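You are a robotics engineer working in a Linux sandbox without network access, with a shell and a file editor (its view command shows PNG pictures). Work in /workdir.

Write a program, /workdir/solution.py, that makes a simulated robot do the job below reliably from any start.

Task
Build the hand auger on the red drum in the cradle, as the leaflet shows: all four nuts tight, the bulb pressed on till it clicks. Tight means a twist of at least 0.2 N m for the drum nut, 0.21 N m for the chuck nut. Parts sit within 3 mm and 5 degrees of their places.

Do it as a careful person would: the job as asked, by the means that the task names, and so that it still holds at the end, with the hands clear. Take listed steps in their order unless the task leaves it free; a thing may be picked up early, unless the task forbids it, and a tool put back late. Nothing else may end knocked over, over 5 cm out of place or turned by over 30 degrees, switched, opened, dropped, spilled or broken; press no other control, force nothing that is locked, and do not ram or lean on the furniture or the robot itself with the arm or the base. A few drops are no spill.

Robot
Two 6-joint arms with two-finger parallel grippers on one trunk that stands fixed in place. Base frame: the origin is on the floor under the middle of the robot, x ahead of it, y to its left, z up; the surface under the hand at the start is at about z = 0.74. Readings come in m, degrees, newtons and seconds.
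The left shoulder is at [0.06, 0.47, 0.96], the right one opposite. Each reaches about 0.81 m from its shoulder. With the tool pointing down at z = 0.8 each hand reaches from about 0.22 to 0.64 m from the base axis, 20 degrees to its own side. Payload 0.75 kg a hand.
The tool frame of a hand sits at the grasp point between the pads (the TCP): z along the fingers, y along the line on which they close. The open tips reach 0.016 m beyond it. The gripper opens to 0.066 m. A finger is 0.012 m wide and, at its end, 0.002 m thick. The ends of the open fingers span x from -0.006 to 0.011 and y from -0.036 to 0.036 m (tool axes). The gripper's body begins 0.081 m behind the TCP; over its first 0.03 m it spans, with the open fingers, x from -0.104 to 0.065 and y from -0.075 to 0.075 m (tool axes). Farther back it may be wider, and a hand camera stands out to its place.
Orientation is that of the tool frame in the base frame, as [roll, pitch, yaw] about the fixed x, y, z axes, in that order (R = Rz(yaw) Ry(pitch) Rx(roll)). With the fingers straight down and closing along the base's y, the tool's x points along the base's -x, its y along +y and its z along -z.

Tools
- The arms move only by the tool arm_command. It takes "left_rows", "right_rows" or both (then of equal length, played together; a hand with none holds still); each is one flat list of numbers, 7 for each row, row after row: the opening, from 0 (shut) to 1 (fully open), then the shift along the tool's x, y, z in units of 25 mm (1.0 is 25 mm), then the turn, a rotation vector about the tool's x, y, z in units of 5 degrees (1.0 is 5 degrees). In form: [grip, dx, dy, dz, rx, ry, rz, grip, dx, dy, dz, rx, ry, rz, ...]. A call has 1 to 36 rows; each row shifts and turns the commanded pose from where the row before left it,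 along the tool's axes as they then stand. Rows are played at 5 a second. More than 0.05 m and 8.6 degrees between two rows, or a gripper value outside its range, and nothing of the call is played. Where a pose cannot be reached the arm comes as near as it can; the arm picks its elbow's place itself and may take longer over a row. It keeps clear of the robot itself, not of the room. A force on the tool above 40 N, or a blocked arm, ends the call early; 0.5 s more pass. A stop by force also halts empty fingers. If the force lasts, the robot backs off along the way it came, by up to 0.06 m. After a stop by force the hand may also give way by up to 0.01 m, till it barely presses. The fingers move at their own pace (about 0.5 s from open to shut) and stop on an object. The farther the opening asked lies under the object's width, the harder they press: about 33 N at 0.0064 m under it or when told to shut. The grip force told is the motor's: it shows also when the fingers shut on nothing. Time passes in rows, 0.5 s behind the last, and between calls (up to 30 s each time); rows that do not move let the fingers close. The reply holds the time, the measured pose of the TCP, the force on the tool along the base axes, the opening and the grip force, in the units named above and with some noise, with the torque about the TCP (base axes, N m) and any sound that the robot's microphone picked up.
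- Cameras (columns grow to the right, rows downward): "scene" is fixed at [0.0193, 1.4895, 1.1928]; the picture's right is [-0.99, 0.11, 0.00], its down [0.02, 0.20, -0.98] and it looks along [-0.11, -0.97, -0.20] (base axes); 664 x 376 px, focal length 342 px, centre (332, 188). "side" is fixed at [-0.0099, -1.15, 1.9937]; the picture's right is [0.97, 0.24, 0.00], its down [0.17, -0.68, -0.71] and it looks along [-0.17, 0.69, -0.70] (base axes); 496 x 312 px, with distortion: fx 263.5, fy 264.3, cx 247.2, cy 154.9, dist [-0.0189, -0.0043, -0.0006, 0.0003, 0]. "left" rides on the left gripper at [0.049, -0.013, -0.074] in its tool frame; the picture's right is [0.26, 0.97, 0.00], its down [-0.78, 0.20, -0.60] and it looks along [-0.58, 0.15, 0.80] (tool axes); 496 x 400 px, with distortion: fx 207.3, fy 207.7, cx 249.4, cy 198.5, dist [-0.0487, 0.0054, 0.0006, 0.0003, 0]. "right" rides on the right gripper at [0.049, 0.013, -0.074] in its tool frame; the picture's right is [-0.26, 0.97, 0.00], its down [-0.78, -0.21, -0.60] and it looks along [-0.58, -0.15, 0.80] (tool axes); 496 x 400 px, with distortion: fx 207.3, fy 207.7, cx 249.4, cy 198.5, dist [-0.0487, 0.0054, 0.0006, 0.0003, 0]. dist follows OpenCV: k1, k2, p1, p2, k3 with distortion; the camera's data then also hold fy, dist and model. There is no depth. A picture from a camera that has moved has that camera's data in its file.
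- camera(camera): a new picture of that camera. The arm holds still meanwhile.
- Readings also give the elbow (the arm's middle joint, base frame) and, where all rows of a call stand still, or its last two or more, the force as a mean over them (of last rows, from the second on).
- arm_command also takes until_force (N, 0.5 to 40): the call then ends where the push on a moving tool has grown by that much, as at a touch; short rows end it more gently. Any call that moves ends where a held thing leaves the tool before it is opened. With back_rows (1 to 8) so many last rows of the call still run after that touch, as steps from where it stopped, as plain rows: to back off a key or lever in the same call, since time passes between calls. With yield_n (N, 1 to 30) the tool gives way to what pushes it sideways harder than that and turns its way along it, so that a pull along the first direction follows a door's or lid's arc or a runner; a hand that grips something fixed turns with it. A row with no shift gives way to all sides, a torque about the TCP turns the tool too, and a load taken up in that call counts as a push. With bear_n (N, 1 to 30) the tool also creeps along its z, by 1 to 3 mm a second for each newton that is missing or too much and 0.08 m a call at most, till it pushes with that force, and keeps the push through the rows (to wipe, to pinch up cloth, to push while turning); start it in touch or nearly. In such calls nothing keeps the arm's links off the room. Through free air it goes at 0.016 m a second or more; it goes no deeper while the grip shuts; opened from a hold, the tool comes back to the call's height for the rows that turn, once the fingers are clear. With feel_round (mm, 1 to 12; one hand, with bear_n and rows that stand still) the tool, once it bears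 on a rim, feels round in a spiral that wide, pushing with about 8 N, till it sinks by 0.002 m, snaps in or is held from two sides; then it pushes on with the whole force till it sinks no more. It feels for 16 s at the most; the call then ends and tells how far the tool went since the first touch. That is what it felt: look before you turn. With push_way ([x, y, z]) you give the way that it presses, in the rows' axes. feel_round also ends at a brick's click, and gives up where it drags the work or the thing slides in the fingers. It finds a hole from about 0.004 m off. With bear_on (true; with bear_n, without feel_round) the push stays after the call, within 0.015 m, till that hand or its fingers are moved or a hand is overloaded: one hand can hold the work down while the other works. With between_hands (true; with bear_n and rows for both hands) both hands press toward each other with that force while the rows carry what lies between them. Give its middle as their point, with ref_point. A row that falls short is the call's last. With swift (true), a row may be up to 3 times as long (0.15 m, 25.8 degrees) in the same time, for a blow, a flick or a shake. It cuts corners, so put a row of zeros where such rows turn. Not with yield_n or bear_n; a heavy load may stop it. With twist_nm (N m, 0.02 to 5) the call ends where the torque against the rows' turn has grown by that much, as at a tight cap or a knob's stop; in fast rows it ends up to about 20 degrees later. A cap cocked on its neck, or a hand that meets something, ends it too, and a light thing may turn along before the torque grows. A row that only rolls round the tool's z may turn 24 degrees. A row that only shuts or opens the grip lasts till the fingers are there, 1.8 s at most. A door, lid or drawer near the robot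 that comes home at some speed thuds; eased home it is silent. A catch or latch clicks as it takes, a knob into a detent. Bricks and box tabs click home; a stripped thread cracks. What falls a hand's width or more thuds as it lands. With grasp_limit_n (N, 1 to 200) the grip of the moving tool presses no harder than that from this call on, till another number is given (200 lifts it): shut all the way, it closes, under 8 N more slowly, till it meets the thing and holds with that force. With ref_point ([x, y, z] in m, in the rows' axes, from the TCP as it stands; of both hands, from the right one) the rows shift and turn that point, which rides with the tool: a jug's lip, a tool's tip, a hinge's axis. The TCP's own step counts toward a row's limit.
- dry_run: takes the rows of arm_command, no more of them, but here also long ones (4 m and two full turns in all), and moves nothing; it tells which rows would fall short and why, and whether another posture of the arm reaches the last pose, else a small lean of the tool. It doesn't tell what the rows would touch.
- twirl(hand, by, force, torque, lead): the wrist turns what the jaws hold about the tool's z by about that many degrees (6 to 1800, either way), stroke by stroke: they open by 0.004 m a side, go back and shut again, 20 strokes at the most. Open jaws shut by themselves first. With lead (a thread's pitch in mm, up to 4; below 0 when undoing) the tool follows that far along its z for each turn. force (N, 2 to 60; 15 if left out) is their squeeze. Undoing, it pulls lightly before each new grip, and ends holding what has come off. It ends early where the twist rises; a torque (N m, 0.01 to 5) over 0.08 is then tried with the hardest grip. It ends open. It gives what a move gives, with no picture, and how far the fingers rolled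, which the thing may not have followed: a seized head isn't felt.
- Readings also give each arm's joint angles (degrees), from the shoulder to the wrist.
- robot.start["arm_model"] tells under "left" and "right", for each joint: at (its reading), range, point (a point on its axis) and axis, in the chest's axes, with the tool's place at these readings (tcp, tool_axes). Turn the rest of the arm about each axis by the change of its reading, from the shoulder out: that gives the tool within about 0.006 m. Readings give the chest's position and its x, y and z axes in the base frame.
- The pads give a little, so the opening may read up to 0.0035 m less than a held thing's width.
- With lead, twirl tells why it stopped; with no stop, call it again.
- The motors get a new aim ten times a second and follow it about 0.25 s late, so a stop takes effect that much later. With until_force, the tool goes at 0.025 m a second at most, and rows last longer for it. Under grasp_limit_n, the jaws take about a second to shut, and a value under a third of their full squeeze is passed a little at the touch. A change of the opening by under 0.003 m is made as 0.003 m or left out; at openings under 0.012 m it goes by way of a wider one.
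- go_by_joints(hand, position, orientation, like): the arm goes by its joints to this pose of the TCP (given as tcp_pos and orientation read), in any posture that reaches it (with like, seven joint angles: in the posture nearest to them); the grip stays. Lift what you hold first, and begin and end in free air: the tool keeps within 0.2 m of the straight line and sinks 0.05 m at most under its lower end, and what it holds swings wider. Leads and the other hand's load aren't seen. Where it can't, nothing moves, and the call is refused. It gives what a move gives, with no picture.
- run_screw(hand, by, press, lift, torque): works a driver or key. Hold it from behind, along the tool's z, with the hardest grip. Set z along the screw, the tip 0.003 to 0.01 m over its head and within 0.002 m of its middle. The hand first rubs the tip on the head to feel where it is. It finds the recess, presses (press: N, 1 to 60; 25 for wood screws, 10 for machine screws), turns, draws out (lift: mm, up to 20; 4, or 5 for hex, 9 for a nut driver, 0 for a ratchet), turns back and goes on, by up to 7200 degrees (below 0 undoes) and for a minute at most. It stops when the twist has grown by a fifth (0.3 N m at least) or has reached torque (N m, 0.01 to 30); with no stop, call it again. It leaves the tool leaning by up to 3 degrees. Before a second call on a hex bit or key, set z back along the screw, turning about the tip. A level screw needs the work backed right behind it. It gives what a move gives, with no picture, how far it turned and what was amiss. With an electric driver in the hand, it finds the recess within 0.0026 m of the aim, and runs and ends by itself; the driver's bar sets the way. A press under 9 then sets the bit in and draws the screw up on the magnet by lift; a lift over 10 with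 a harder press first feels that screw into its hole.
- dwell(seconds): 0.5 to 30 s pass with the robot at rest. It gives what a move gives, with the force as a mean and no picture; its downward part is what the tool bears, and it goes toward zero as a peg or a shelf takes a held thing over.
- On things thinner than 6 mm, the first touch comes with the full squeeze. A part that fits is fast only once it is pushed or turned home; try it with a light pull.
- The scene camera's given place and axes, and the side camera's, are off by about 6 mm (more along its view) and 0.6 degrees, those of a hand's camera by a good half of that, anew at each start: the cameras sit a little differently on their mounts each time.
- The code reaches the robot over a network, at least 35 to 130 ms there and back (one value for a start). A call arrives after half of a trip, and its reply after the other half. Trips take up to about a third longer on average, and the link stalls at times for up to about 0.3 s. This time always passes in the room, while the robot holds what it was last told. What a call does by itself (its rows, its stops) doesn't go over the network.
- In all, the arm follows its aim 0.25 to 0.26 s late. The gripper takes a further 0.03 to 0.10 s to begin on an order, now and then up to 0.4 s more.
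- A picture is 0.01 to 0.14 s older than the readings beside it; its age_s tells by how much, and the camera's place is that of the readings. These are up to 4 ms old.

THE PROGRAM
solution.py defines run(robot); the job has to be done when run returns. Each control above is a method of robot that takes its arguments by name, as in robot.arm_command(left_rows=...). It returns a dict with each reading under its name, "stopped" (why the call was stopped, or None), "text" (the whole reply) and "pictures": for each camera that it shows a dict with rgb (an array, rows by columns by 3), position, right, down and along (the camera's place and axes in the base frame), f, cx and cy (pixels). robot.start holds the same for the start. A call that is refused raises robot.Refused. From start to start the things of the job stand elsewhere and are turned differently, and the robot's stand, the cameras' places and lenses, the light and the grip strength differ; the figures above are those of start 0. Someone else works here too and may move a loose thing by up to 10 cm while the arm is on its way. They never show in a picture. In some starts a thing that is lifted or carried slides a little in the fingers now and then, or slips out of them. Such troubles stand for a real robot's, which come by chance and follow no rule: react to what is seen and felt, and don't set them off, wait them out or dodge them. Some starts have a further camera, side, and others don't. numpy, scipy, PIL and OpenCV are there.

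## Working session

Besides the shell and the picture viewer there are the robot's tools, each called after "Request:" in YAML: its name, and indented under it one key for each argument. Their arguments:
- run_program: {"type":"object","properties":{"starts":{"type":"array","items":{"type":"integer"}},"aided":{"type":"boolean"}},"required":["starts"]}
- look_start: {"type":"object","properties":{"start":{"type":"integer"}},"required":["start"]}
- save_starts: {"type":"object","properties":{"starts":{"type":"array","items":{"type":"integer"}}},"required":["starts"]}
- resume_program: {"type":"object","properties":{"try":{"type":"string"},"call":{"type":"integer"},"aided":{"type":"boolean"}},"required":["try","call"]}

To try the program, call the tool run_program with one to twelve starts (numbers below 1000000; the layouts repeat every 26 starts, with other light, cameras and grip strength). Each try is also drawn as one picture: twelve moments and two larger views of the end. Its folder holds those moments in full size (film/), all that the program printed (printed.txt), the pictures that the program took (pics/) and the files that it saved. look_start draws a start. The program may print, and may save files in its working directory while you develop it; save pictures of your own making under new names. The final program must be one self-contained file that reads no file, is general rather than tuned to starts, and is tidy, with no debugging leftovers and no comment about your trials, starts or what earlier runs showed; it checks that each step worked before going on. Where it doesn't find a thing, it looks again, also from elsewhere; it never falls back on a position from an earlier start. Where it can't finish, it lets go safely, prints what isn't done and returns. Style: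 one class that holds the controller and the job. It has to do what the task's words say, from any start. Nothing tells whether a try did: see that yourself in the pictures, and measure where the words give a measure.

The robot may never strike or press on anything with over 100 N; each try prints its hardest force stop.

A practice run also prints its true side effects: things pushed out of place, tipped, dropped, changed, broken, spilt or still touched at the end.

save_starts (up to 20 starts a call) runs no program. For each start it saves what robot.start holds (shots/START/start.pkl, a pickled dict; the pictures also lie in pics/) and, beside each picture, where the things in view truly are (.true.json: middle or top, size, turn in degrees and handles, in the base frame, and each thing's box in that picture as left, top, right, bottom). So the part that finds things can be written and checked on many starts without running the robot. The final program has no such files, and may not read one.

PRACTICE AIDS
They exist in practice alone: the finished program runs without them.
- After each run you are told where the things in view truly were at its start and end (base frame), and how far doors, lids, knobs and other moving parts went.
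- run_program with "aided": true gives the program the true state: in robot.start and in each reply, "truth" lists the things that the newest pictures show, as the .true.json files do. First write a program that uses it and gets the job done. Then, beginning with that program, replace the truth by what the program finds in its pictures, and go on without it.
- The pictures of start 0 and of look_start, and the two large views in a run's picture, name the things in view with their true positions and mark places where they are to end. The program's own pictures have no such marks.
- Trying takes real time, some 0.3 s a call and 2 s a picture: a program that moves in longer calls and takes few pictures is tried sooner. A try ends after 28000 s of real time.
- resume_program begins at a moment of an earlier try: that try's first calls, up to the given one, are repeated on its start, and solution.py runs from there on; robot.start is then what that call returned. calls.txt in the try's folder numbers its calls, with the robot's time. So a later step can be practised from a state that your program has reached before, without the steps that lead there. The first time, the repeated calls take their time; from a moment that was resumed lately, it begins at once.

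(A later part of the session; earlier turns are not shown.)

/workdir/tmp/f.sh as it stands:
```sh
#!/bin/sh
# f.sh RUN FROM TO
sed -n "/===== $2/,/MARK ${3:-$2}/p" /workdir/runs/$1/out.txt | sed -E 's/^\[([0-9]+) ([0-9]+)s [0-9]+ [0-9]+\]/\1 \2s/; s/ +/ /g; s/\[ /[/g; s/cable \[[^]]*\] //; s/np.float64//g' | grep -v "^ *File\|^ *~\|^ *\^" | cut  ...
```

Request:
run_program:
  starts: [132,133,134,135,138,140,144,146,150,151,153,154]
  aided: true

```text
start 132: the program ran to its end; ended at 2239 s after 991 calls; force stops 0; side effects: none; picture: runs/055_start132/film.png
truly, at the start (base frame, m): cable coil middle [0.64, 0.359, 0.838], turned 94.0 degrees; drum cover middle [0.421, 0.311, 0.804], turned -60.0 degrees; thrust ring middle [0.393, 0.12, 0.744], turned 162.0 degrees; pistol grip middle [0.537, -0.121, 0.763], turned -138.0 degrees; cable collet middle [0.356, 0.019, 0.747], turned 40.0 degrees; drum nut middle [0.405, 0.004, 0.747], turned 44.0 degrees; drum nut middle [0.402, 0.059, 0.747], turned -34.0 degrees; drum nut middle [0.457, -0.246, 0.747], turned 138.0 degrees; chuck nut middle [0.544, -0.257, 0.758], turned 112.0 degrees; auger bulb middle [0.361, -0.251, 0.763], turned -30.0 degrees; auger parts board middle [0.4, -0.115, 0.749], turned -90.0 degrees; thick washer middle [0.407, -0.319, 0.758], turned -90.0 degrees; short sleeve middle [0.467, -0.319, 0.762], turned -90.0 degrees; thick washer middle [0.407, -0.373, 0.758], turned -90.0 degrees; auger drum middle [0.538, 0.1, 0.787], turned -90.0 degrees; short sleeve middle [0.467, -0.373, 0.762], turned -90.0 degrees
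truly, at the end (base frame, m): cable coil middle [0.525, 0.099, 0.882], turned 67.0 degrees; drum cover middle [0.518, 0.11, 0.866], turned 28.0 degrees; thrust ring middle [0.525, 0.099, 0.862], turned 54.0 degrees; pistol grip middle [0.507, 0.055, 0.889], turned -111.0 degrees; drum nut middle [0.608, 0.097, 0.814], turned -163.0 degrees; drum nut middle [0.486, 0.172, 0.814], turned 107.0 degrees; drum nut middle [0.481, 0.029, 0.814], turned -5.0 degrees; chuck nut middle [0.524, 0.099, 0.932], turned 173.0 degrees; auger bulb middle [0.525, 0.099, 0.993], turned -173.0 degrees; thumb nut middle [0.407, -0.481, 0.756], turned -90.0 degrees; thumb nut middle [0.407, -0.427, 0.756], turned -90.0 degrees; thick washer middle [0.407, -0.373, 0.758], turned -90.0 degrees; long sleeve middle [0.467, -0.481, 0.766], turned -90.0 degrees; long sleeve middle [0.467, -0.427, 0.766], turned -90.0 degrees; sleeve board middle [0.435, -0.4, 0.751], turned -90.0 degrees; thick washer middle [0.407, -0.319, 0.758], turned -90.0 degrees
steps done 19

start 133: the program ran to its end; ended at 2392 s after 1076 calls; force stops 0; side effects: none; picture: runs/055_start133/film.png
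truly, at the start (base frame, m): cable coil middle [0.584, 0.179, 0.838], turned -95.0 degrees; drum cover middle [0.349, 0.228, 0.804], turned -7.0 degrees; thrust ring middle [0.615, -0.079, 0.744], turned -98.0 degrees; pistol grip middle [0.594, -0.179, 0.763], turned -11.0 degrees; cable collet middle [0.341, -0.049, 0.747], turned -5.0 degrees; drum nut middle [0.337, 0.066, 0.747], turned -15.0 degrees; drum nut middle [0.353, -0.201, 0.757], turned -98.0 degrees; drum nut middle [0.468, -0.32, 0.747], turned 158.0 degrees; chuck nut middle [0.484, -0.237, 0.758], turned 8.0 degrees; auger bulb middle [0.485, -0.15, 0.763], turned 144.0 degrees; auger drum middle [0.488, 0.0, 0.787], turned -90.0 degrees; auger parts board middle [0.328, -0.242, 0.749], turned -97.0 degrees; thick washer middle [0.357, -0.419, 0.758], turned -90.0 degrees; short sleeve middle [0.417, -0.419, 0.762], turned -90.0 degrees
truly, at the end (base frame, m): cable coil middle [0.475, -0.001, 0.882], turned -139.0 degrees; drum cover middle [0.469, -0.011, 0.866], turned 148.0 degrees; thrust ring middle [0.476, 0.0, 0.862], turned -99.0 degrees; pistol grip middle [0.457, -0.045, 0.889], turned -113.0 degrees; drum nut middle [0.558, -0.003, 0.814], turned 174.0 degrees; drum nut middle [0.436, 0.072, 0.814], turned -13.0 degrees; chuck nut middle [0.476, -0.001, 0.932], turned -151.0 degrees; auger bulb middle [0.475, -0.001, 0.993], turned 55.0 degrees; thick washer middle [0.357, -0.473, 0.758], turned -90.0 degrees; thick washer middle [0.357, -0.419, 0.758], turned -90.0 degrees; thumb nut middle [0.357, -0.527, 0.756], turned -90.0 degrees; short sleeve middle [0.417, -0.473, 0.762], turned -90.0 degrees; long sleeve middle [0.417, -0.527, 0.766], turned -90.0 degrees; short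 sleeve middle [0.417, -0.419, 0.762], turned -90.0 degrees; thumb nut middle [0.357, -0.581, 0.756], turned -90.0 degrees; sleeve board middle [0.385, -0.5, 0.751], turned -90.0 degrees
truly, parts that move: light switch rocker turns from -7 (shut) to 7 (open) degrees: 7 at the start, 7 to 7 on the way, 7 at the end
steps done 19

start 134: the program ran to its end; ended at 980 s after 394 calls; force stops 0; side effects: ha cover is still touched; picture: runs/055_start134/film.png
truly, at the start (base frame, m): cable coil middle [0.582, 0.264, 0.838], turned 87.0 degrees; drum cover middle [0.404, 0.321, 0.804], turned -8.0 degrees; thrust ring middle [0.604, 0.096, 0.744], turned -152.0 degrees; pistol grip middle [0.603, -0.148, 0.763], turned -153.0 degrees; cable collet middle [0.36, 0.114, 0.747], turned -37.0 degrees; drum nut middle [0.396, 0.063, 0.747], turned 136.0 degrees; drum nut middle [0.333, -0.176, 0.749], turned -163.0 degrees; drum nut middle [0.313, -0.113, 0.747], turned 128.0 degrees; chuck nut middle [0.306, -0.043, 0.758], turned 109.0 degrees; auger bulb middle [0.501, -0.148, 0.763], turned -137.0 degrees; auger parts board middle [0.4, -0.115, 0.749], turned -90.0 degrees; auger drum middle [0.538, 0.1, 0.787], turned -90.0 degrees; thick washer middle [0.407, -0.319, 0.758], turned -90.0 degrees; thick washer middle [0.407, -0.373, 0.758], turned -90.0 degrees; sleeve board middle [0.435, -0.4, 0.751], turned -90.0 degrees; thumb nut middle [0.407, -0.427, 0.756], turned -90.0 degrees
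truly, at the end (base frame, m): cable coil middle [0.527, 0.101, 0.882], turned 62.0 degrees; drum cover middle [0.273, 0.06, 0.724], turned 56.0 degrees; thrust ring middle [0.604, 0.096, 0.744], turned -152.0 degrees; pistol grip middle [0.603, -0.148, 0.763], turned -153.0 degrees; cable collet middle [0.36, 0.114, 0.747], turned -37.0 degrees; drum nut middle [0.417, 0.075, 0.747], turned 114.0 degrees; drum nut middle [0.333, -0.176, 0.749], turned -163.0 degrees; drum nut middle [0.313, -0.113, 0.747], turned 128.0 degrees; chuck nut middle [0.306, -0.043, 0.758], turned 109.0 degrees; auger bulb middle [0.501, -0.148, 0.763], turned -137.0 degrees; thumb nut middle [0.407, -0.481, 0.756], turned -90.0 degrees; thumb nut middle [0.407, -0.427, 0.756], turned -90.0 degrees; thick washer middle [0.407, -0.373, 0.758], turned -90.0 degrees; long sleeve middle [0.467, -0.481, 0.766], turned -90.0 degrees; long sleeve middle [0.467, -0.427, 0.766], turned -90.0 degrees; sleeve board middle [0.435, -0.4, 0.751], turned -90.0 degrees
steps done 4

start 135: the program ran to its end; ended at 3200 s after 1213 calls; force stops 7, the hardest at 40 N; side effects: none; picture: runs/055_start135/film.png
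truly, at the start (base frame, m): cable coil middle [0.53, 0.357, 0.838], turned 170.0 degrees; drum cover middle [0.33, 0.414, 0.804], turned 60.0 degrees; thrust ring middle [0.499, 0.016, 0.744], turned -148.0 degrees; pistol grip middle [0.571, 0.176, 0.763], turned 104.0 degrees; cable collet middle [0.297, 0.001, 0.747], turned 1.0 degrees; drum nut middle [0.278, 0.218, 0.747], turned 85.0 degrees; drum nut middle [0.312, 0.096, 0.747], turned -128.0 degrees; drum nut middle [0.286, -0.141, 0.747], turned 150.0 degrees; chuck nut middle [0.499, -0.169, 0.758], turned 169.0 degrees; auger bulb middle [0.384, 0.022, 0.772], turned 163.0 degrees; auger parts board middle [0.388, -0.06, 0.749], turned -94.0 degrees; short sleeve middle [0.367, -0.269, 0.762], turned -90.0 degrees; thick washer middle [0.307, -0.269, 0.758], turned -90.0 degrees; short sleeve middle [0.367, -0.323, 0.762], turned -90.0 degrees; thick washer middle [0.307, -0.323, 0.758], turned -90.0 degrees; auger drum middle [0.438, 0.15, 0.787], turned -90.0 degrees
truly, at the end (base frame, m): cable coil middle [0.427, 0.149, 0.882], turned 138.0 degrees; drum cover middle [0.438, 0.15, 0.866], turned -90.0 degrees; thrust ring middle [0.499, 0.016, 0.744], turned -148.0 degrees; pistol grip middle [0.571, 0.176, 0.763], turned 104.0 degrees; cable collet middle [0.282, -0.004, 0.747], turned 6.0 degrees; drum nut middle [0.508, 0.149, 0.814], turned -150.0 degrees; drum nut middle [0.384, 0.078, 0.814], turned -152.0 degrees; drum nut middle [0.32, 0.143, 0.747], turned 15.0 degrees; chuck nut middle [0.499, -0.169, 0.758], turned 169.0 degrees; long sleeve middle [0.367, -0.431, 0.766], turned -90.0 degrees; thumb nut middle [0.307, -0.431, 0.756], turned -90.0 degrees; long sleeve middle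 [0.367, -0.377, 0.766], turned -90.0 degrees; thumb nut middle [0.307, -0.377, 0.756], turned -90.0 degrees; thick washer middle [0.307, -0.323, 0.758], turned -90.0 degrees; short sleeve middle [0.367, -0.323, 0.762], turned -90.0 degrees; sleeve board middle [0.335, -0.35, 0.751], turned -90.0 degrees
steps done 9

start 138: the program ran to its end; ended at 1747 s after 723 calls; force stops 0; side effects: ha collet is still touched; picture: runs/055_start138/film.png
truly, at the start (base frame, m): cable coil middle [0.567, 0.314, 0.838], turned -96.0 degrees; drum cover middle [0.339, 0.32, 0.804], turned -22.0 degrees; thrust ring middle [0.322, 0.149, 0.744], turned -170.0 degrees; pistol grip middle [0.636, 0.067, 0.763], turned -102.0 degrees; cable collet middle [0.439, -0.256, 0.748], turned 177.0 degrees; drum nut middle [0.305, -0.239, 0.747], turned -115.0 degrees; drum nut middle [0.421, -0.199, 0.756], turned 7.0 degrees; drum nut middle [0.347, 0.088, 0.747], turned -116.0 degrees; chuck nut middle [0.56, -0.065, 0.758], turned 44.0 degrees; auger bulb middle [0.642, -0.048, 0.763], turned 151.0 degrees; auger parts board middle [0.455, -0.155, 0.749], turned -85.0 degrees; auger drum middle [0.487, 0.1, 0.787], turned -90.0 degrees; thick washer middle [0.357, -0.319, 0.758], turned -90.0 degrees; thick washer middle [0.357, -0.373, 0.758], turned -90.0 degrees; sleeve board middle [0.385, -0.4, 0.751], turned -90.0 degrees; thumb nut middle [0.357, -0.427, 0.756], turned -90.0 degrees
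truly, at the end (base frame, m): cable coil middle [0.474, 0.1, 0.882], turned -123.0 degrees; drum cover middle [0.468, 0.089, 0.866], turned 148.0 degrees; thrust ring middle [0.475, 0.099, 0.862], turned 58.0 degrees; pistol grip middle [0.457, 0.055, 0.889], turned -112.0 degrees; cable collet middle [0.472, 0.097, 0.988], turned -43.0 degrees; drum nut middle [0.558, 0.097, 0.814], turned -69.0 degrees; drum nut middle [0.431, 0.029, 0.814], turned -136.0 degrees; drum nut middle [0.436, 0.173, 0.814], turned 18.0 degrees; chuck nut middle [0.56, -0.065, 0.758], turned 44.0 degrees; auger bulb middle [0.642, -0.048, 0.763], turned 151.0 degrees; auger drum middle [0.488, 0.099, 0.787], turned -92.0 degrees; leaflet middle [0.779, 0.1, 0.873], turned -90.0 degrees; auger parts board middle [0.457, -0.157, 0.749], turned -84.0 degrees
truly, parts that move: light switch rocker turns from -7 (shut) to 7 (open) degrees: 7 at the start, 7 to 7 on the way, 7 at the end
steps done 14

start 140: the program ran to its end; ended at 2218 s after 990 calls; force stops 1, the hardest at 48 N; side effects: none; picture: runs/055_start140/film.png
truly, at the start (base frame, m): cable coil middle [0.579, 0.143, 0.838], turned 10.0 degrees; drum cover middle [0.363, 0.145, 0.804], turned 13.0 degrees; thrust ring middle [0.594, -0.119, 0.744], turned 150.0 degrees; pistol grip middle [0.565, -0.301, 0.763], turned -55.0 degrees; cable collet middle [0.299, -0.382, 0.748], turned -72.0 degrees; drum nut middle [0.279, -0.114, 0.747], turned 40.0 degrees; drum nut middle [0.465, -0.34, 0.747], turned 137.0 degrees; drum nut middle [0.317, -0.042, 0.747], turned -75.0 degrees; chuck nut middle [0.471, -0.281, 0.758], turned -134.0 degrees; auger bulb middle [0.356, -0.451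, 0.763], turned -36.0 degrees; auger parts board middle [0.348, -0.3, 0.749], turned -76.0 degrees; auger drum middle [0.488, -0.1, 0.787], turned -90.0 degrees; short sleeve middle [0.417, -0.519, 0.762], turned -90.0 degrees; thick washer middle [0.357, -0.519, 0.758], turned -90.0 degrees; short sleeve middle [0.417, -0.573, 0.762], turned -90.0 degrees; thick washer middle [0.357, -0.573, 0.758], turned -90.0 degrees
truly, at the end (base frame, m): cable coil middle [0.474, -0.101, 0.882], turned 1.0 degrees; drum cover middle [0.47, -0.089, 0.866], turned 28.0 degrees; thrust ring middle [0.476, -0.1, 0.862], turned -179.0 degrees; pistol grip middle [0.457, -0.144, 0.889], turned -113.0 degrees; drum nut middle [0.436, -0.028, 0.814], turned 27.0 degrees; drum nut middle [0.431, -0.171, 0.814], turned 56.0 degrees; drum nut middle [0.558, -0.103, 0.814], turned 65.0 degrees; chuck nut middle [0.476, -0.1, 0.932], turned 34.0 degrees; auger bulb middle [0.474, -0.101, 0.993], turned -142.0 degrees; thick washer middle [0.357, -0.519, 0.758], turned -90.0 degrees; thick washer middle [0.357, -0.573, 0.758], turned -90.0 degrees; short sleeve middle [0.417, -0.519, 0.762], turned -90.0 degrees; short sleeve middle [0.417, -0.573, 0.762], turned -90.0 degrees; thumb nut middle [0.357, -0.627, 0.756], turned -90.0 degrees; sleeve board middle [0.385, -0.6, 0.751], turned -90.0 degrees; long sleeve middle [0.417, -0.627, 0.766], turned -90.0 degrees
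truly, parts that move: light switch rocker turns from -7 (shut) to 7 (open) degrees: 7 at the start, 7 to 7 on the way, 7 at the end
steps done 19

start 144: the program ran to its end; ended at 2310 s after 981 calls; force stops 0; side effects: none; picture: runs/055_start144/film.png
truly, at the start (base frame, m): cable coil middle [0.631, 0.38, 0.838], turned 25.0 degrees; drum cover middle [0.444, 0.43, 0.804], turned -176.0 degrees; thrust ring middle [0.613, 0.098, 0.744], turned -116.0 degrees; pistol grip middle [0.635, -0.046, 0.763], turned 145.0 degrees; cable collet middle [0.535, -0.158, 0.747], turned -86.0 degrees; drum nut middle [0.303, -0.022, 0.747], turned -73.0 degrees; drum nut middle [0.394, 0.055, 0.756], turned 43.0 degrees; drum nut middle [0.449, -0.159, 0.747], turned 97.0 degrees; chuck nut middle [0.391, 0.185, 0.758], turned -136.0 degrees; auger bulb middle [0.662, 0.242, 0.763], turned 157.0 degrees; auger parts board middle [0.425, -0.015, 0.749], turned -77.0 degrees; thick washer middle [0.407, -0.219, 0.758], turned -90.0 degrees; short sleeve middle [0.467, -0.219, 0.762], turned -90.0 degrees; thick washer middle [0.407, -0.273, 0.758], turned -90.0 degrees; short sleeve middle [0.467, -0.273, 0.762], turned -90.0 degrees; sleeve board middle [0.435, -0.3, 0.751], turned -90.0 degrees
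truly, at the end (base frame, m): cable coil middle [0.525, 0.199, 0.882], turned 4.0 degrees; drum cover middle [0.538, 0.199, 0.866], turned -92.0 degrees; thrust ring middle [0.526, 0.2, 0.862], turned -140.0 degrees; pistol grip middle [0.508, 0.156, 0.889], turned -112.0 degrees; drum nut middle [0.486, 0.272, 0.814], turned 33.0 degrees; drum nut middle [0.481, 0.129, 0.814], turned -30.0 degrees; chuck nut middle [0.526, 0.2, 0.932], turned 51.0 degrees; auger bulb middle [0.525, 0.199, 0.993], turned -163.0 degrees; thumb nut middle [0.407, -0.381, 0.756], turned -90.0 degrees; long sleeve middle [0.467, -0.381, 0.766], turned -90.0 degrees; thumb nut middle [0.407, -0.327, 0.756], turned -90.0 degrees; long sleeve middle [0.467, -0.327, 0.766], turned -90.0 degrees; cooling fan middle [0.355, -0.65, 0.746], turned -90.0 degrees; thick washer middle [0.407, -0.273, 0.758], turned -90.0 degrees; sleeve board middle [0.435, -0.3, 0.751], turned -90.0 degrees; short sleeve middle [0.467, -0.273, 0.762], turned -90.0 degrees
steps done 19

start 146: the program ran to its end; ended at 2560 s after 1168 calls; force stops 3, the hardest at 40 N; side effects: none; picture: runs/055_start146/film.png
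truly, at the start (base frame, m): cable coil middle [0.611, 0.325, 0.838], turned 0.0 degrees; drum cover middle [0.404, 0.257, 0.804], turned 173.0 degrees; thrust ring middle [0.344, 0.062, 0.744], turned 131.0 degrees; pistol grip middle [0.544, -0.124, 0.763], turned 94.0 degrees; cable collet middle [0.328, -0.145, 0.747], turned -131.0 degrees; drum nut middle [0.419, -0.149, 0.756], turned 64.0 degrees; drum nut middle [0.385, -0.295, 0.747], turned 175.0 degrees; drum nut middle [0.583, -0.243, 0.747], turned -1.0 degrees; chuck nut middle [0.42, 0.034, 0.758], turned -75.0 degrees; auger bulb middle [0.384, 0.13, 0.763], turned 166.0 degrees; auger drum middle [0.538, 0.05, 0.787], turned -90.0 degrees; auger parts board middle [0.407, -0.167, 0.749], turned -91.0 degrees; thick washer middle [0.407, -0.369, 0.758], turned -90.0 degrees; short sleeve middle [0.467, -0.369, 0.762], turned -90.0 degrees; thick washer middle [0.407, -0.423, 0.758], turned -90.0 degrees
truly, at the end (base frame, m): cable coil middle [0.525, 0.05, 0.882], turned -84.0 degrees; drum cover middle [0.518, 0.061, 0.866], turned 28.0 degrees; thrust ring middle [0.524, 0.05, 0.862], turned 14.0 degrees; pistol grip middle [0.507, 0.006, 0.889], turned -112.0 degrees; drum nut middle [0.481, -0.021, 0.814], turned -175.0 degrees; drum nut middle [0.608, 0.047, 0.814], turned -102.0 degrees; drum nut middle [0.486, 0.122, 0.814], turned -88.0 degrees; chuck nut middle [0.524, 0.05, 0.932], turned 147.0 degrees; auger bulb middle [0.525, 0.05, 0.993], turned 51.0 degrees; thumb nut middle [0.407, -0.477, 0.756], turned -90.0 degrees; thick washer middle [0.407, -0.423, 0.758], turned -90.0 degrees; thumb nut middle [0.407, -0.531, 0.756], turned -90.0 degrees; thick washer middle [0.407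, -0.369, 0.758], turned -90.0 degrees; long sleeve middle [0.467, -0.477, 0.766], turned -90.0 degrees; sleeve board middle [0.435, -0.45, 0.751], turned -90.0 degrees; long sleeve middle [0.467, -0.531, 0.766], turned -90.0 degrees
steps done 19

start 150: the program ran to its end; ended at 2215 s after 1025 calls; force stops 2, the hardest at 40 N; side effects: none; picture: runs/055_start150/film.png
truly, at the start (base frame, m): cable coil middle [0.542, 0.186, 0.838], turned -123.0 degrees; drum cover middle [0.338, 0.22, 0.804], turned 6.0 degrees; thrust ring middle [0.578, -0.315, 0.744], turned 42.0 degrees; pistol grip middle [0.513, -0.165, 0.763], turned -52.0 degrees; cable collet middle [0.702, -0.265, 0.747], turned -38.0 degrees; drum nut middle [0.425, -0.172, 0.747], turned -159.0 degrees; drum nut middle [0.391, -0.332, 0.747], turned 102.0 degrees; drum nut middle [0.352, 0.064, 0.747], turned 71.0 degrees; chuck nut middle [0.283, -0.344, 0.758], turned -99.0 degrees; auger bulb middle [0.322, -0.073, 0.763], turned 18.0 degrees; auger drum middle [0.488, 0.0, 0.787], turned -90.0 degrees; short sleeve middle [0.417, -0.419, 0.762], turned -90.0 degrees; short sleeve middle [0.417, -0.473, 0.762], turned -90.0 degrees; auger parts board middle [0.35, -0.215, 0.749], turned -90.0 degrees; thick washer middle [0.357, -0.419, 0.758], turned -90.0 degrees; thick washer middle [0.357, -0.473, 0.758], turned -90.0 degrees
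truly, at the end (base frame, m): cable coil middle [0.474, -0.001, 0.882], turned -97.0 degrees; drum cover middle [0.468, -0.011, 0.866], turned 148.0 degrees; thrust ring middle [0.475, 0.0, 0.862], turned -35.0 degrees; pistol grip middle [0.457, -0.045, 0.889], turned -112.0 degrees; drum nut middle [0.431, -0.071, 0.814], turned -142.0 degrees; drum nut middle [0.436, 0.072, 0.814], turned -152.0 degrees; drum nut middle [0.558, -0.003, 0.814], turned -92.0 degrees; chuck nut middle [0.475, -0.001, 0.933], turned 45.0 degrees; auger bulb middle [0.474, -0.001, 0.993], turned 145.0 degrees; thick washer middle [0.357, -0.473, 0.758], turned -90.0 degrees; thick washer middle [0.357, -0.419, 0.758], turned -90.0 degrees; thumb nut middle [0.357, -0.527, 0.756], turned -90.0 degrees; short sleeve middle [0.417, -0.473, 0.762], turned -90.0 degrees; short sleeve middle [0.417, -0.419, 0.762], turned -90.0 degrees; long sleeve middle [0.417, -0.527, 0.766], turned -90.0 degrees; sleeve board middle [0.385, -0.5, 0.751], turned -90.0 degrees
truly, parts that move: light switch rocker turns from -7 (shut) to 7 (open) degrees: 7 at the start, 7 to 7 on the way, 7 at the end
steps done 19

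start 151: the program ran to its end; ended at 2324 s after 1108 calls; force stops 0; side effects: none; picture: runs/055_start151/film.png
truly, at the start (base frame, m): cable coil middle [0.578, 0.294, 0.838], turned -97.0 degrees; drum cover middle [0.359, 0.271, 0.804], turned -96.0 degrees; thrust ring middle [0.553, 0.154, 0.744], turned -106.0 degrees; pistol grip middle [0.616, -0.114, 0.763], turned -157.0 degrees; cable collet middle [0.493, -0.239, 0.747], turned 17.0 degrees; drum nut middle [0.503, -0.133, 0.747], turned -151.0 degrees; drum nut middle [0.379, 0.039, 0.747], turned 24.0 degrees; drum nut middle [0.366, -0.026, 0.747], turned 68.0 degrees; chuck nut middle [0.334, -0.303, 0.758], turned 49.0 degrees; auger bulb middle [0.31, -0.117, 0.763], turned -45.0 degrees; auger parts board middle [0.4, -0.165, 0.749], turned -90.0 degrees; auger drum middle [0.538, 0.05, 0.787], turned -90.0 degrees; thick washer middle [0.407, -0.369, 0.758], turned -90.0 degrees; short sleeve middle [0.467, -0.369, 0.762], turned -90.0 degrees; thick washer middle [0.407, -0.423, 0.758], turned -90.0 degrees; short sleeve middle [0.467, -0.423, 0.762], turned -90.0 degrees
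truly, at the end (base frame, m): cable coil middle [0.525, 0.048, 0.882], turned -60.0 degrees; drum cover middle [0.518, 0.06, 0.866], turned 28.0 degrees; pistol grip middle [0.507, 0.005, 0.889], turned -112.0 degrees; drum nut middle [0.481, -0.021, 0.814], turned 132.0 degrees; drum nut middle [0.485, 0.122, 0.814], turned -104.0 degrees; drum nut middle [0.608, 0.047, 0.814], turned -16.0 degrees; chuck nut middle [0.524, 0.049, 0.932], turned -113.0 degrees; auger bulb middle [0.525, 0.048, 0.993], turned 29.0 degrees; thumb nut middle [0.407, -0.477, 0.756], turned -90.0 degrees; thick washer middle [0.407, -0.423, 0.758], turned -90.0 degrees; thumb nut middle [0.407, -0.531, 0.756], turned -90.0 degrees; thick washer middle [0.407, -0.369, 0.758], turned -90.0 degrees; long sleeve middle [0.467, -0.477, 0.766], turned -90.0 degrees; sleeve board middle [0.435, -0.45, 0.751], turned -90.0 degrees; long sleeve middle [0.467, -0.531, 0.766], turned -90.0 degrees; short sleeve middle [0.467, -0.423, 0.762], turned -90.0 degrees
steps done 19

start 153: the program ran to its end; ended at 2131 s after 957 calls; force stops 0; side effects: none; picture: runs/055_start153/film.png
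truly, at the start (base frame, m): cable coil middle [0.563, 0.284, 0.838], turned 126.0 degrees; drum cover middle [0.373, 0.236, 0.804], turned -1.0 degrees; thrust ring middle [0.607, -0.166, 0.744], turned 15.0 degrees; pistol grip middle [0.54, -0.282, 0.763], turned 67.0 degrees; cable collet middle [0.364, 0.051, 0.747], turned 101.0 degrees; drum nut middle [0.536, -0.112, 0.747], turned -82.0 degrees; drum nut middle [0.464, -0.172, 0.747], turned -71.0 degrees; drum nut middle [0.406, -0.286, 0.747], turned -151.0 degrees; chuck nut middle [0.35, 0.108, 0.758], turned -9.0 degrees; auger bulb middle [0.325, 0.006, 0.763], turned -81.0 degrees; auger parts board middle [0.35, -0.165, 0.749], turned -90.0 degrees; auger drum middle [0.487, 0.05, 0.787], turned -90.0 degrees; thick washer middle [0.357, -0.369, 0.758], turned -90.0 degrees; short sleeve middle [0.417, -0.369, 0.762], turned -90.0 degrees; thick washer middle [0.357, -0.423, 0.758], turned -90.0 degrees; short sleeve middle [0.417, -0.423, 0.762], turned -90.0 degrees
truly, at the end (base frame, m): cable coil middle [0.475, 0.05, 0.882], turned 107.0 degrees; drum cover middle [0.468, 0.038, 0.866], turned 148.0 degrees; thrust ring middle [0.475, 0.049, 0.862], turned 97.0 degrees; pistol grip middle [0.456, 0.005, 0.889], turned -113.0 degrees; drum nut middle [0.558, 0.047, 0.814], turned -134.0 degrees; drum nut middle [0.431, -0.021, 0.814], turned 119.0 degrees; chuck nut middle [0.475, 0.049, 0.932], turned -161.0 degrees; auger bulb middle [0.475, 0.05, 0.993], turned -179.0 degrees; thumb nut middle [0.357, -0.477, 0.756], turned -90.0 degrees; thick washer middle [0.357, -0.423, 0.758], turned -90.0 degrees; thumb nut middle [0.357, -0.531, 0.756], turned -90.0 degrees; long sleeve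 middle [0.417, -0.477, 0.766], turned -90.0 degrees; long sleeve middle [0.417, -0.531, 0.766], turned -90.0 degrees; short sleeve middle [0.417, -0.423, 0.762], turned -90.0 degrees; thick washer middle [0.357, -0.369, 0.758], turned -90.0 degrees; sleeve board middle [0.385, -0.45, 0.751], turned -90.0 degrees
truly, parts that move: light switch rocker turns from -7 (shut) to 7 (open) degrees: 7 at the start, 7 to 7 on the way, 7 at the end
steps done 19

start 154: the program ran to its end; ended at 2056 s after 915 calls; force stops 1, the hardest at 40 N; side effects: none; picture: runs/055_start154/film.png
truly, at the start (base frame, m): cable coil middle [0.554, 0.212, 0.838], turned 31.0 degrees; drum cover middle [0.342, 0.231, 0.804], turned 114.0 degrees; thrust ring middle [0.35, 0.061, 0.744], turned 50.0 degrees; pistol grip middle [0.482, -0.181, 0.763], turned 84.0 degrees; cable collet middle [0.461, -0.322, 0.747], turned 174.0 degrees; drum nut middle [0.359, -0.227, 0.756], turned 77.0 degrees; drum nut middle [0.616, -0.073, 0.747], turned 90.0 degrees; drum nut middle [0.345, -0.341, 0.747], turned -14.0 degrees; chuck nut middle [0.286, -0.04, 0.758], turned 92.0 degrees; auger bulb middle [0.365, -0.069, 0.763], turned 30.0 degrees; auger drum middle [0.487, 0.0, 0.787], turned -90.0 degrees; auger parts board middle [0.35, -0.215, 0.749], turned -90.0 degrees; thick washer middle [0.357, -0.419, 0.758], turned -90.0 degrees; short sleeve middle [0.417, -0.419, 0.762], turned -90.0 degrees; thick washer middle [0.357, -0.473, 0.758], turned -90.0 degrees; short sleeve middle [0.417, -0.473, 0.762], turned -90.0 degrees
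truly, at the end (base frame, m): cable coil middle [0.474, -0.001, 0.882], turned -15.0 degrees; drum cover middle [0.488, -0.001, 0.866], turned -90.0 degrees; thrust ring middle [0.475, 0.0, 0.862], turned -26.0 degrees; pistol grip middle [0.459, -0.045, 0.889], turned -111.0 degrees; drum nut middle [0.433, -0.072, 0.814], turned -97.0 degrees; drum nut middle [0.433, 0.071, 0.814], turned 13.0 degrees; drum nut middle [0.558, 0.0, 0.814], turned 113.0 degrees; chuck nut middle [0.475, -0.001, 0.937], turned 123.0 degrees; auger bulb middle [0.474, -0.001, 0.993], turned 134.0 degrees; thick washer middle [0.357, -0.473, 0.758], turned -90.0 degrees; thick washer middle [0.357, -0.419, 0.758], turned -90.0 degrees; thumb nut middle [0.357, -0.527, 0.756], turned -90.0 degrees; short sleeve middle [0.417, -0.473, 0.762], turned -90.0 degrees; long sleeve middle [0.417, -0.527, 0.766], turned -90.0 degrees; short sleeve middle [0.417, -0.419, 0.762], turned -90.0 degrees; sleeve board middle [0.385, -0.5, 0.751], turned -90.0 degrees
steps done 19
```

```bash
cd /workdir; grep -h "TROUBLE\|stopped:" runs/055_start1{32,33,40,44,46,50,51,53,54}/out.txt | cut -c1-170; echo; sh tmp/f.sh 055_start134 00 04 210 | cut -c1-210
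```

```text
  [651] stopped: stopped in row 1 (right hand): the force on the tool passed its limit at 48 N (the readings are from
[652 1560s 3880 213] TROUBLE the collet slipped out of the fingers ['slide_on', 'present', 'fetch', 'pick', 'lift', 'follow', 'drive', 'play']
  [440] stopped: stopped in row 1 (left hand): the held thing left the tool; the commanded pose is now the measured o
  [597] stopped: stopped in row 2 (left hand): the force on the tool passed its limit at 40 N (the readings are from 
  [618] stopped: stopped in row 3 (left hand): the force on the tool passed its limit at 40 N (the readings are from 
  [619] stopped: stopped in row 3 (left hand): the force on the tool passed its limit at 40 N (the readings are from 
  [257] stopped: stopped in row 30 (right hand): the force on the tool passed its limit at 40 N (the readings are fro
  [445] stopped: stopped in row 2 (right hand): the held thing left the tool; the commanded pose is now the measured 
  [457] stopped: stopped in row 2 (right hand): the force on the tool passed its limit at 40 N (the readings are from
  [304] stopped: stopped in row 30 (right hand): the force on the tool passed its limit at 40 N (the readings are fro

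0 0s ===== 00prepare
44 62s drum e[5. -3. 0.] (array([531.3, 97. , 803.1]), (0.01)) 2
62 107s locate 12 coil 0.63 e[6. -5. 1.] | cover 0.92 e[6. -6. 1.] | nut 0.83 e[6. -3. 0.] | nut 0.80 e[4. -3. -0.] | nut 0.71 e[2. -2. 3.] tilt15 | ring 0.42 e[150. -259. 1.] | grip 0.69 e[2. -5. 0.] | collet 
91 207s locate 12 coil 0.64 e[5. -4. -0.] | cover 0.91 e[5. -6. 0.] | nut 0.85 e[4. -4. 0.] | nut 0.83 e[2. -4. 1.] | nut 0.71 e[1. -3. 5.] tilt15 | ring 0.41 e[150. -259. 1.] | grip 0.67 e[1. -5. 1.] | collet 
127 290s locate 28 coil 0.66 e[4. -5. 1.] | cover 0.91 e[5. -6. 0.] | nut 0.89 e[5. -3. -1.] | nut 0.88 e[3. -3. 0.] | nut 0.79 e[2. -3. 5.] tilt15 | ring 0.41 e[150. -256. 0.] | grip 0.76 e[1. -6. 0.] | collet
153 356s locate 40 coil 0.64 e[4. -5. 1.] | cover 0.93 e[5. -6. 2.] | nut 0.93 e[4. -4. -1.] | nut 0.90 e[3. -4. 2.] | nut 0.79 e[2. -3. 5.] tilt15 | ring 0.40 NONE | grip 0.73 e[1. -5. 0.] | collet 0.80 e[5. -
153 356s MARK 00
153 356s ===== 01gather
153 356s MARK 01
153 356s ===== 02seat_coil coil
158 397s find coil moved [-1. -0. -0.] 0.57 e[3. -5. 1.]
158 397s plan coil [585. 258. 741.] left cost 0.37 hold 0 tilt 35 az -20 direct
160 402s confirm True [0.2 -1.1 0. ] [0.75] e[3. -6. 1.]
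162 404s confirm True [-3. 1.7 -0.1] [0.8 0.65] e[0. -4. 1.]
166 409s grasp 1.0 0.61 open 0.0055 30.0 lean [-0.6 0.4] e[-0. -4. 2.]
168 415s grasp 7.1 0.71 open 0.0055 29.5 lean [-1.5 1. ] e[0. -4. 2.]
170 418s grasp 0.5 0.7 open 0.0055 30.1 lean [-0. 0.] e[1. -3. 2.]
170 418s bring az -40 q [-38. 26. 67. -2. 55. 2.] turned -20
172 422s grasp 0.5 0.65 open 0.0055 30.3 lean [0.1 -0.3] e[1. -3. 2.]
180 436s lower [-0.8 -0. -0.3] -> [-3.9 3.9 -4.9] foot z -18.1 F [4.9, -4.9, 7.8]
185 443s inspect [-0.2 0.3 -0.6] [0. 0. 0.1] [0.82 0.81 0.7 ] seat -18.3 ([0.526, 0.098, 0.882], 65.0, 0)
185 443s MARK 02
185 443s ===== 03gather
185 443s MARK 03
185 443s ===== 04seat_cover cover
189 457s find cover moved [-1. 1. 2.] 0.9 e[3. -5. 3.]
189 457s plan cover [406. 304. 743.] left cost 0.62 hold 0 tilt 45 az -173 direct
192 478s confirm True [0.8 0.9 -0.8] [0.83] e[4. -4. 2.]
194 480s confirm True [0.1 -0.4 -0.4] [0.77 0.8 ] e[4. -5. 2.]
199 486s grasp 1.1 0.18 open 0.019 29.9 lean [-0.3 0.3] e[-0. -4. 33.] yaw 82 -4.0
202 504s grasp 1.7 0.09 open 0.0192 30.3 lean [-0.9 0.8] e[34. 2. 71.] tilt30 yaw -120 153.0
202 504s bring az -15 q [-46. 22. 62. 25. 59. -38.] turned -120
205 515s grasp 2.8 0.15 open 0.019 29.5 lean [-1.8 0.5] e[36. 3. 70.] tilt30 yaw -120 153.0
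207 515s inspect [1.3 -0.4 -0.3] [-0.1 0.2 -0.1] part [0.1 -0.1 -0.2] [0. -0.3 -0. ] wit [1.4 0.1 0.5] [0. 0. 0.14 0.79 0.55 0.21]
 [208] stopped: stopped in row 3 (left hand): the held thing left the tool; the commanded pose is now the measured o
208 538s TROUBLE the cover slipped out of the fingers ['seat_cover', 'dock', 'line', 'follow', 'drive', 'play']
208 538s recover [None, None]
239 584s locate 12 cover 0.33 NONE | nut 0.85 e[2. -3. 1.] | nut 0.82 e[5. -4. -0.] | nut 0.71 e[2. -3. 5.] tilt15 | ring 0.41 e[150. -260. 1.] | grip 0.71 e[1. -5. 1.] | collet 0.75 e[5. -3. 0.] | chuck 0.69 e
275 664s locate 28 cover 0.32 NONE | nut 0.88 e[4. -4. 1.] | nut 0.82 e[3. -3. -0.] | nut 0.78 e[2. -3. 5.] tilt15 | ring 0.56 e[3. -12. 5.] | grip 0.77 e[1. -6. 1.] | collet 0.79 e[5. -3. 1.] | chuck 0.75 e[4.
301 731s locate 40 cover 0.39 NONE | nut 0.92 e[2. -3. 2.] | nut 0.91 e[4. -4. 1.] | nut 0.78 e[2. -3. 5.] tilt15 | ring 0.56 e[3. -12. 5.] | grip 0.74 e[1. -6. 1.] | collet 0.75 e[5. -3. -0.] | chuck 0.72 e[4.
301 731s TROUBLE the cover is not to be seen ['seat_cover', 'present', 'fetch', 'find', 'find']
301 731s recover [None, None]
329 797s locate 12 cover 0.32 NONE | nut 0.86 e[5. -3. -0.] | nut 0.82 e[2. -4. 1.] | nut 0.69 e[2. -3. 5.] tilt15 | ring 0.42 e[149. -259. 1.] | grip 0.70 e[1. -5. 1.] | collet 0.78 e[5. -3. 0.] | chuck 0.72 e
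365 878s locate 28 cover 0.32 NONE | nut 0.85 e[4. -4. 2.] | nut 0.84 e[3. -3. 0.] | nut 0.78 e[2. -3. 6.] tilt15 | ring 0.61 e[3. -6. 2.] | grip 0.71 e[1. -5. 1.] | collet 0.72 e[4. -4. 2.] | chuck 0.76 e[4. -
391 945s locate 40 cover 0.35 NONE | nut 0.91 e[3. -4. 2.] | nut 0.88 e[4. -4. 2.] | nut 0.78 e[2. -3. 6.] tilt15 | ring 0.61 e[3. -6. 2.] | grip 0.73 e[1. -5. 1.] | collet 0.77 e[5. -3. -1.] | chuck 0.75 e[4. 
391 945s TROUBLE the cover is not to be seen ['seat_cover', 'present', 'fetch', 'find', 'find']
Stopped: the cover is not to be seen. Not done: put the cover on; run drum nut 1 down; run drum nut 2 down; run drum nut 3 down; tighten drum nut 1; tighten drum nut 2; tighten drum nut 3; put the thrust ring o
391 945s recover [None, None]
394 980s end MB 550
```

```bash
cd /workdir; sh tmp/f.sh 055_start154 14 16 210 | tail -42; echo; sh tmp/f.sh 055_start138 14 14 210
```

```text
716 1681s ===== 14slide_on collet
720 1694s find collet moved [-1. 1. 2.] 0.86 e[-4. -6. 2.]
720 1694s plan collet [457. -328. 742.] right cost 1.12 hold 0 tilt 40 az -125 direct
723 1706s confirm True [-1.5 -1.7 -2.7] [0.98] e[-5. -7. -1.]
725 1708s confirm True [0.8 0.4 0.8] [0.93 0.88] e[-4. -7. -0.]
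730 1714s grasp 0.5 0.95 open 0.0143 32.7 lean [0.3 -0. ] e[-4. -7. 0.]
733 1728s grasp 0.3 0.8 open 0.0143 33.5 lean [-0.4 0.6] e[5. -5. -0.]
733 1728s bring az 44 q [50. 26. 70. -4. 41. 8.] turned 170
736 1733s grasp 0.1 0.81 open 0.0143 32.6 lean [0.1 0.3] e[5. -5. -1.]
738 1733s inspect [1.6 -0.1 0.7] [-0.1 0.3 -0.7] part [0.1 0. -0.1] [0. -0. -0.] wit [2.8 -0.6 -1.6] [0.85 0.22 0.79 0.87 0.75 0.54]
745 1743s lower [-0.3 -0.1 0.1] -> [0.7 -1.1 0.3] foot z 168.4 F [2.3, 2.9, 4.5]
749 1749s lower [-0.3 -0.1 0.1] -> [-0.7 -0.8 -3.2] foot z 125.8 F [2.7, 3.6, 9.4]
755 1758s inspect [0.4 -1. 0.7] [-0.2 0.3 -0.3] [0.89 0.58 0.93] seat 126.3 ([0.474, -0.001, 0.937], -14.0, 0)
755 1758s MARK 14
755 1758s ===== 15slide_on chuck
759 1766s find chuck moved [-2. 1. 2.] 0.55 e[0. -4. 3.]
759 1766s plan chuck [286. -44. 743.] right cost 0.32 hold 0 tilt 35 az -80 direct
761 1776s confirm True [1. -0.1 -1. ] [0.78] e[2. -4. 2.]
763 1778s confirm True [-0.1 -0.2 -0.3] [0.78 0.87] e[2. -4. 2.]
767 1783s grasp 0.6 0.92 open 0.0309 33.1 lean [0.7 0.1] e[2. -3. 2.]
770 1793s grasp 0.4 0.84 open 0.0309 32.5 lean [0.2 0.5] e[4. -6. -0.]
770 1793s bring az 45 q [49. 29. 62. -1. 52. 6.] turned 125
773 1799s grasp 0.3 0.9 open 0.0309 32.8 lean [-0.3 -0.1] e[3. -6. 1.]
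775 1799s inspect [1.3 -0.6 1.2] [-0.2 0.2 -0.4] part [0.1 -0. -0.1] [0.1 0.1 -0.1] wit [2.6 -0.8 -1. ] [0.89 0. 0.9 0.83 1. 0.89]
782 1810s lower [-0.3 -0.1 -0.6] -> [-0.1 0.3 1. ] foot z 138.1 F [1.8, 1.5, 3.5]
785 1815s lower [-0.3 -0.1 -0.6] -> [-1.2 -1.6 -9. ] foot z 116.7 F [0.8, 1.2, 14.9]
791 1825s inspect [1. -0.3 0.8] [-0.1 0.3 0.2] [0.89 0.19 0.83] seat 117.0 ([0.476, 0.0, 0.938], -144.0, 0)
791 1825s MARK 15
791 1825s ===== 16screw_chuck chuck
791 1825s plan pinch 3.76 right 39 [105. -9.] lean 0
794 1833s inspect [1.4 1.7 0.3] [0.3 0.2 0.2] [0.86 0.22 0.8 ] seat 116.9 ([0.476, 0.0, 0.938], -144.0, 0)
815 1865s wrench [0.01 0.04 0.16 0.09 0.14 0.12 0.27] idle [-0.12 -0.15] 0.0309
827 1886s wrench [-0.08 0.05 0.16 0.23 0.22 0.2 0.17] idle [-0.12 -0.15] 0.0306
840 1908s wrench [-0.01 0.04 0.18 0.18 0.19 0.15 0.36] idle [-0.12 -0.15] 0.0306
852 1929s wrench [0.11 0.11 0.13 0.21 0.09 0.25 0.16] idle [-0.12 -0.15] 0.0309
857 1944s inspect [0.9 -1.1 0.5] [-0.1 0.3 0.2] [0.9 0.19 0.54] seat 110.3 ([0.475, -0.001, 0.937], 123.0, 0)
857 1944s MARK 16

689 1669s ===== 14slide_on collet
694 1684s find collet moved [-1. -2. 2.] 0.6 e[0. -1. 5.] tilt90
694 1684s plan collet [439. -257. 746.] right cost 1.73 hold 0 tilt 45 az -120 direct
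697 1698s confirm True [4.4 -1.5 -2.3] [0.51] e[4. -2. 3.] tilt90
699 1700s confirm True [-0.4 -0.1 -0.1] [0.42 0.4 ] e[4. -2. 3.] tilt90
706 1708s grasp 8.0 0.56 open 0.0143 26.2 lean [10.4 -5.8] up12 e[3. -2. 4.] tilt90
709 1724s grasp 4.4 0.57 open 0.0143 25.7 lean [-6.2 -5.9] up9 e[3. 2. -0.] tilt89
709 1724s bring az 45 q [54. 44. 42. -0. 48. 11.] turned 165
712 1730s grasp 0.1 0.49 open 0.0143 25.9 lean [0.1 0.1] e[3. 2. -0.] tilt98
714 1730s inspect [-0.2 0.6 -0. ] [-0.4 -0.3 -1.7] part [0.1 -0.1 -1. ] [0. -0. 0.] wit [-0.5 2.8 -2.1] [0.87 0.75 0.38 0.82 0.94 0.56]
720 1742s lower [0.2 -0.3 3.1] -> [2. 2.1 -8.6] foot z 176.5 F [-6.0, -7.2, 1.2]
720 1742s TROUBLE a way is out of reach ['slide_on', 'dock', 'line', 'follow']
720 1742s recover [None, 'collet']
723 1747s recover a way is out of reach [None, 'collet']
Stopped: a way is out of reach. Not done: put the collet on; put the chuck nut on; tighten the chuck nut; press the bulb on; check how the pistol grip points
723 1747s recover [None, 'collet']
The hands are not clear yet: a way is out of reach.
723 1747s recover [None, 'collet']
The hands are not clear yet: a way is out of reach.
723 1747s end MB 484
```

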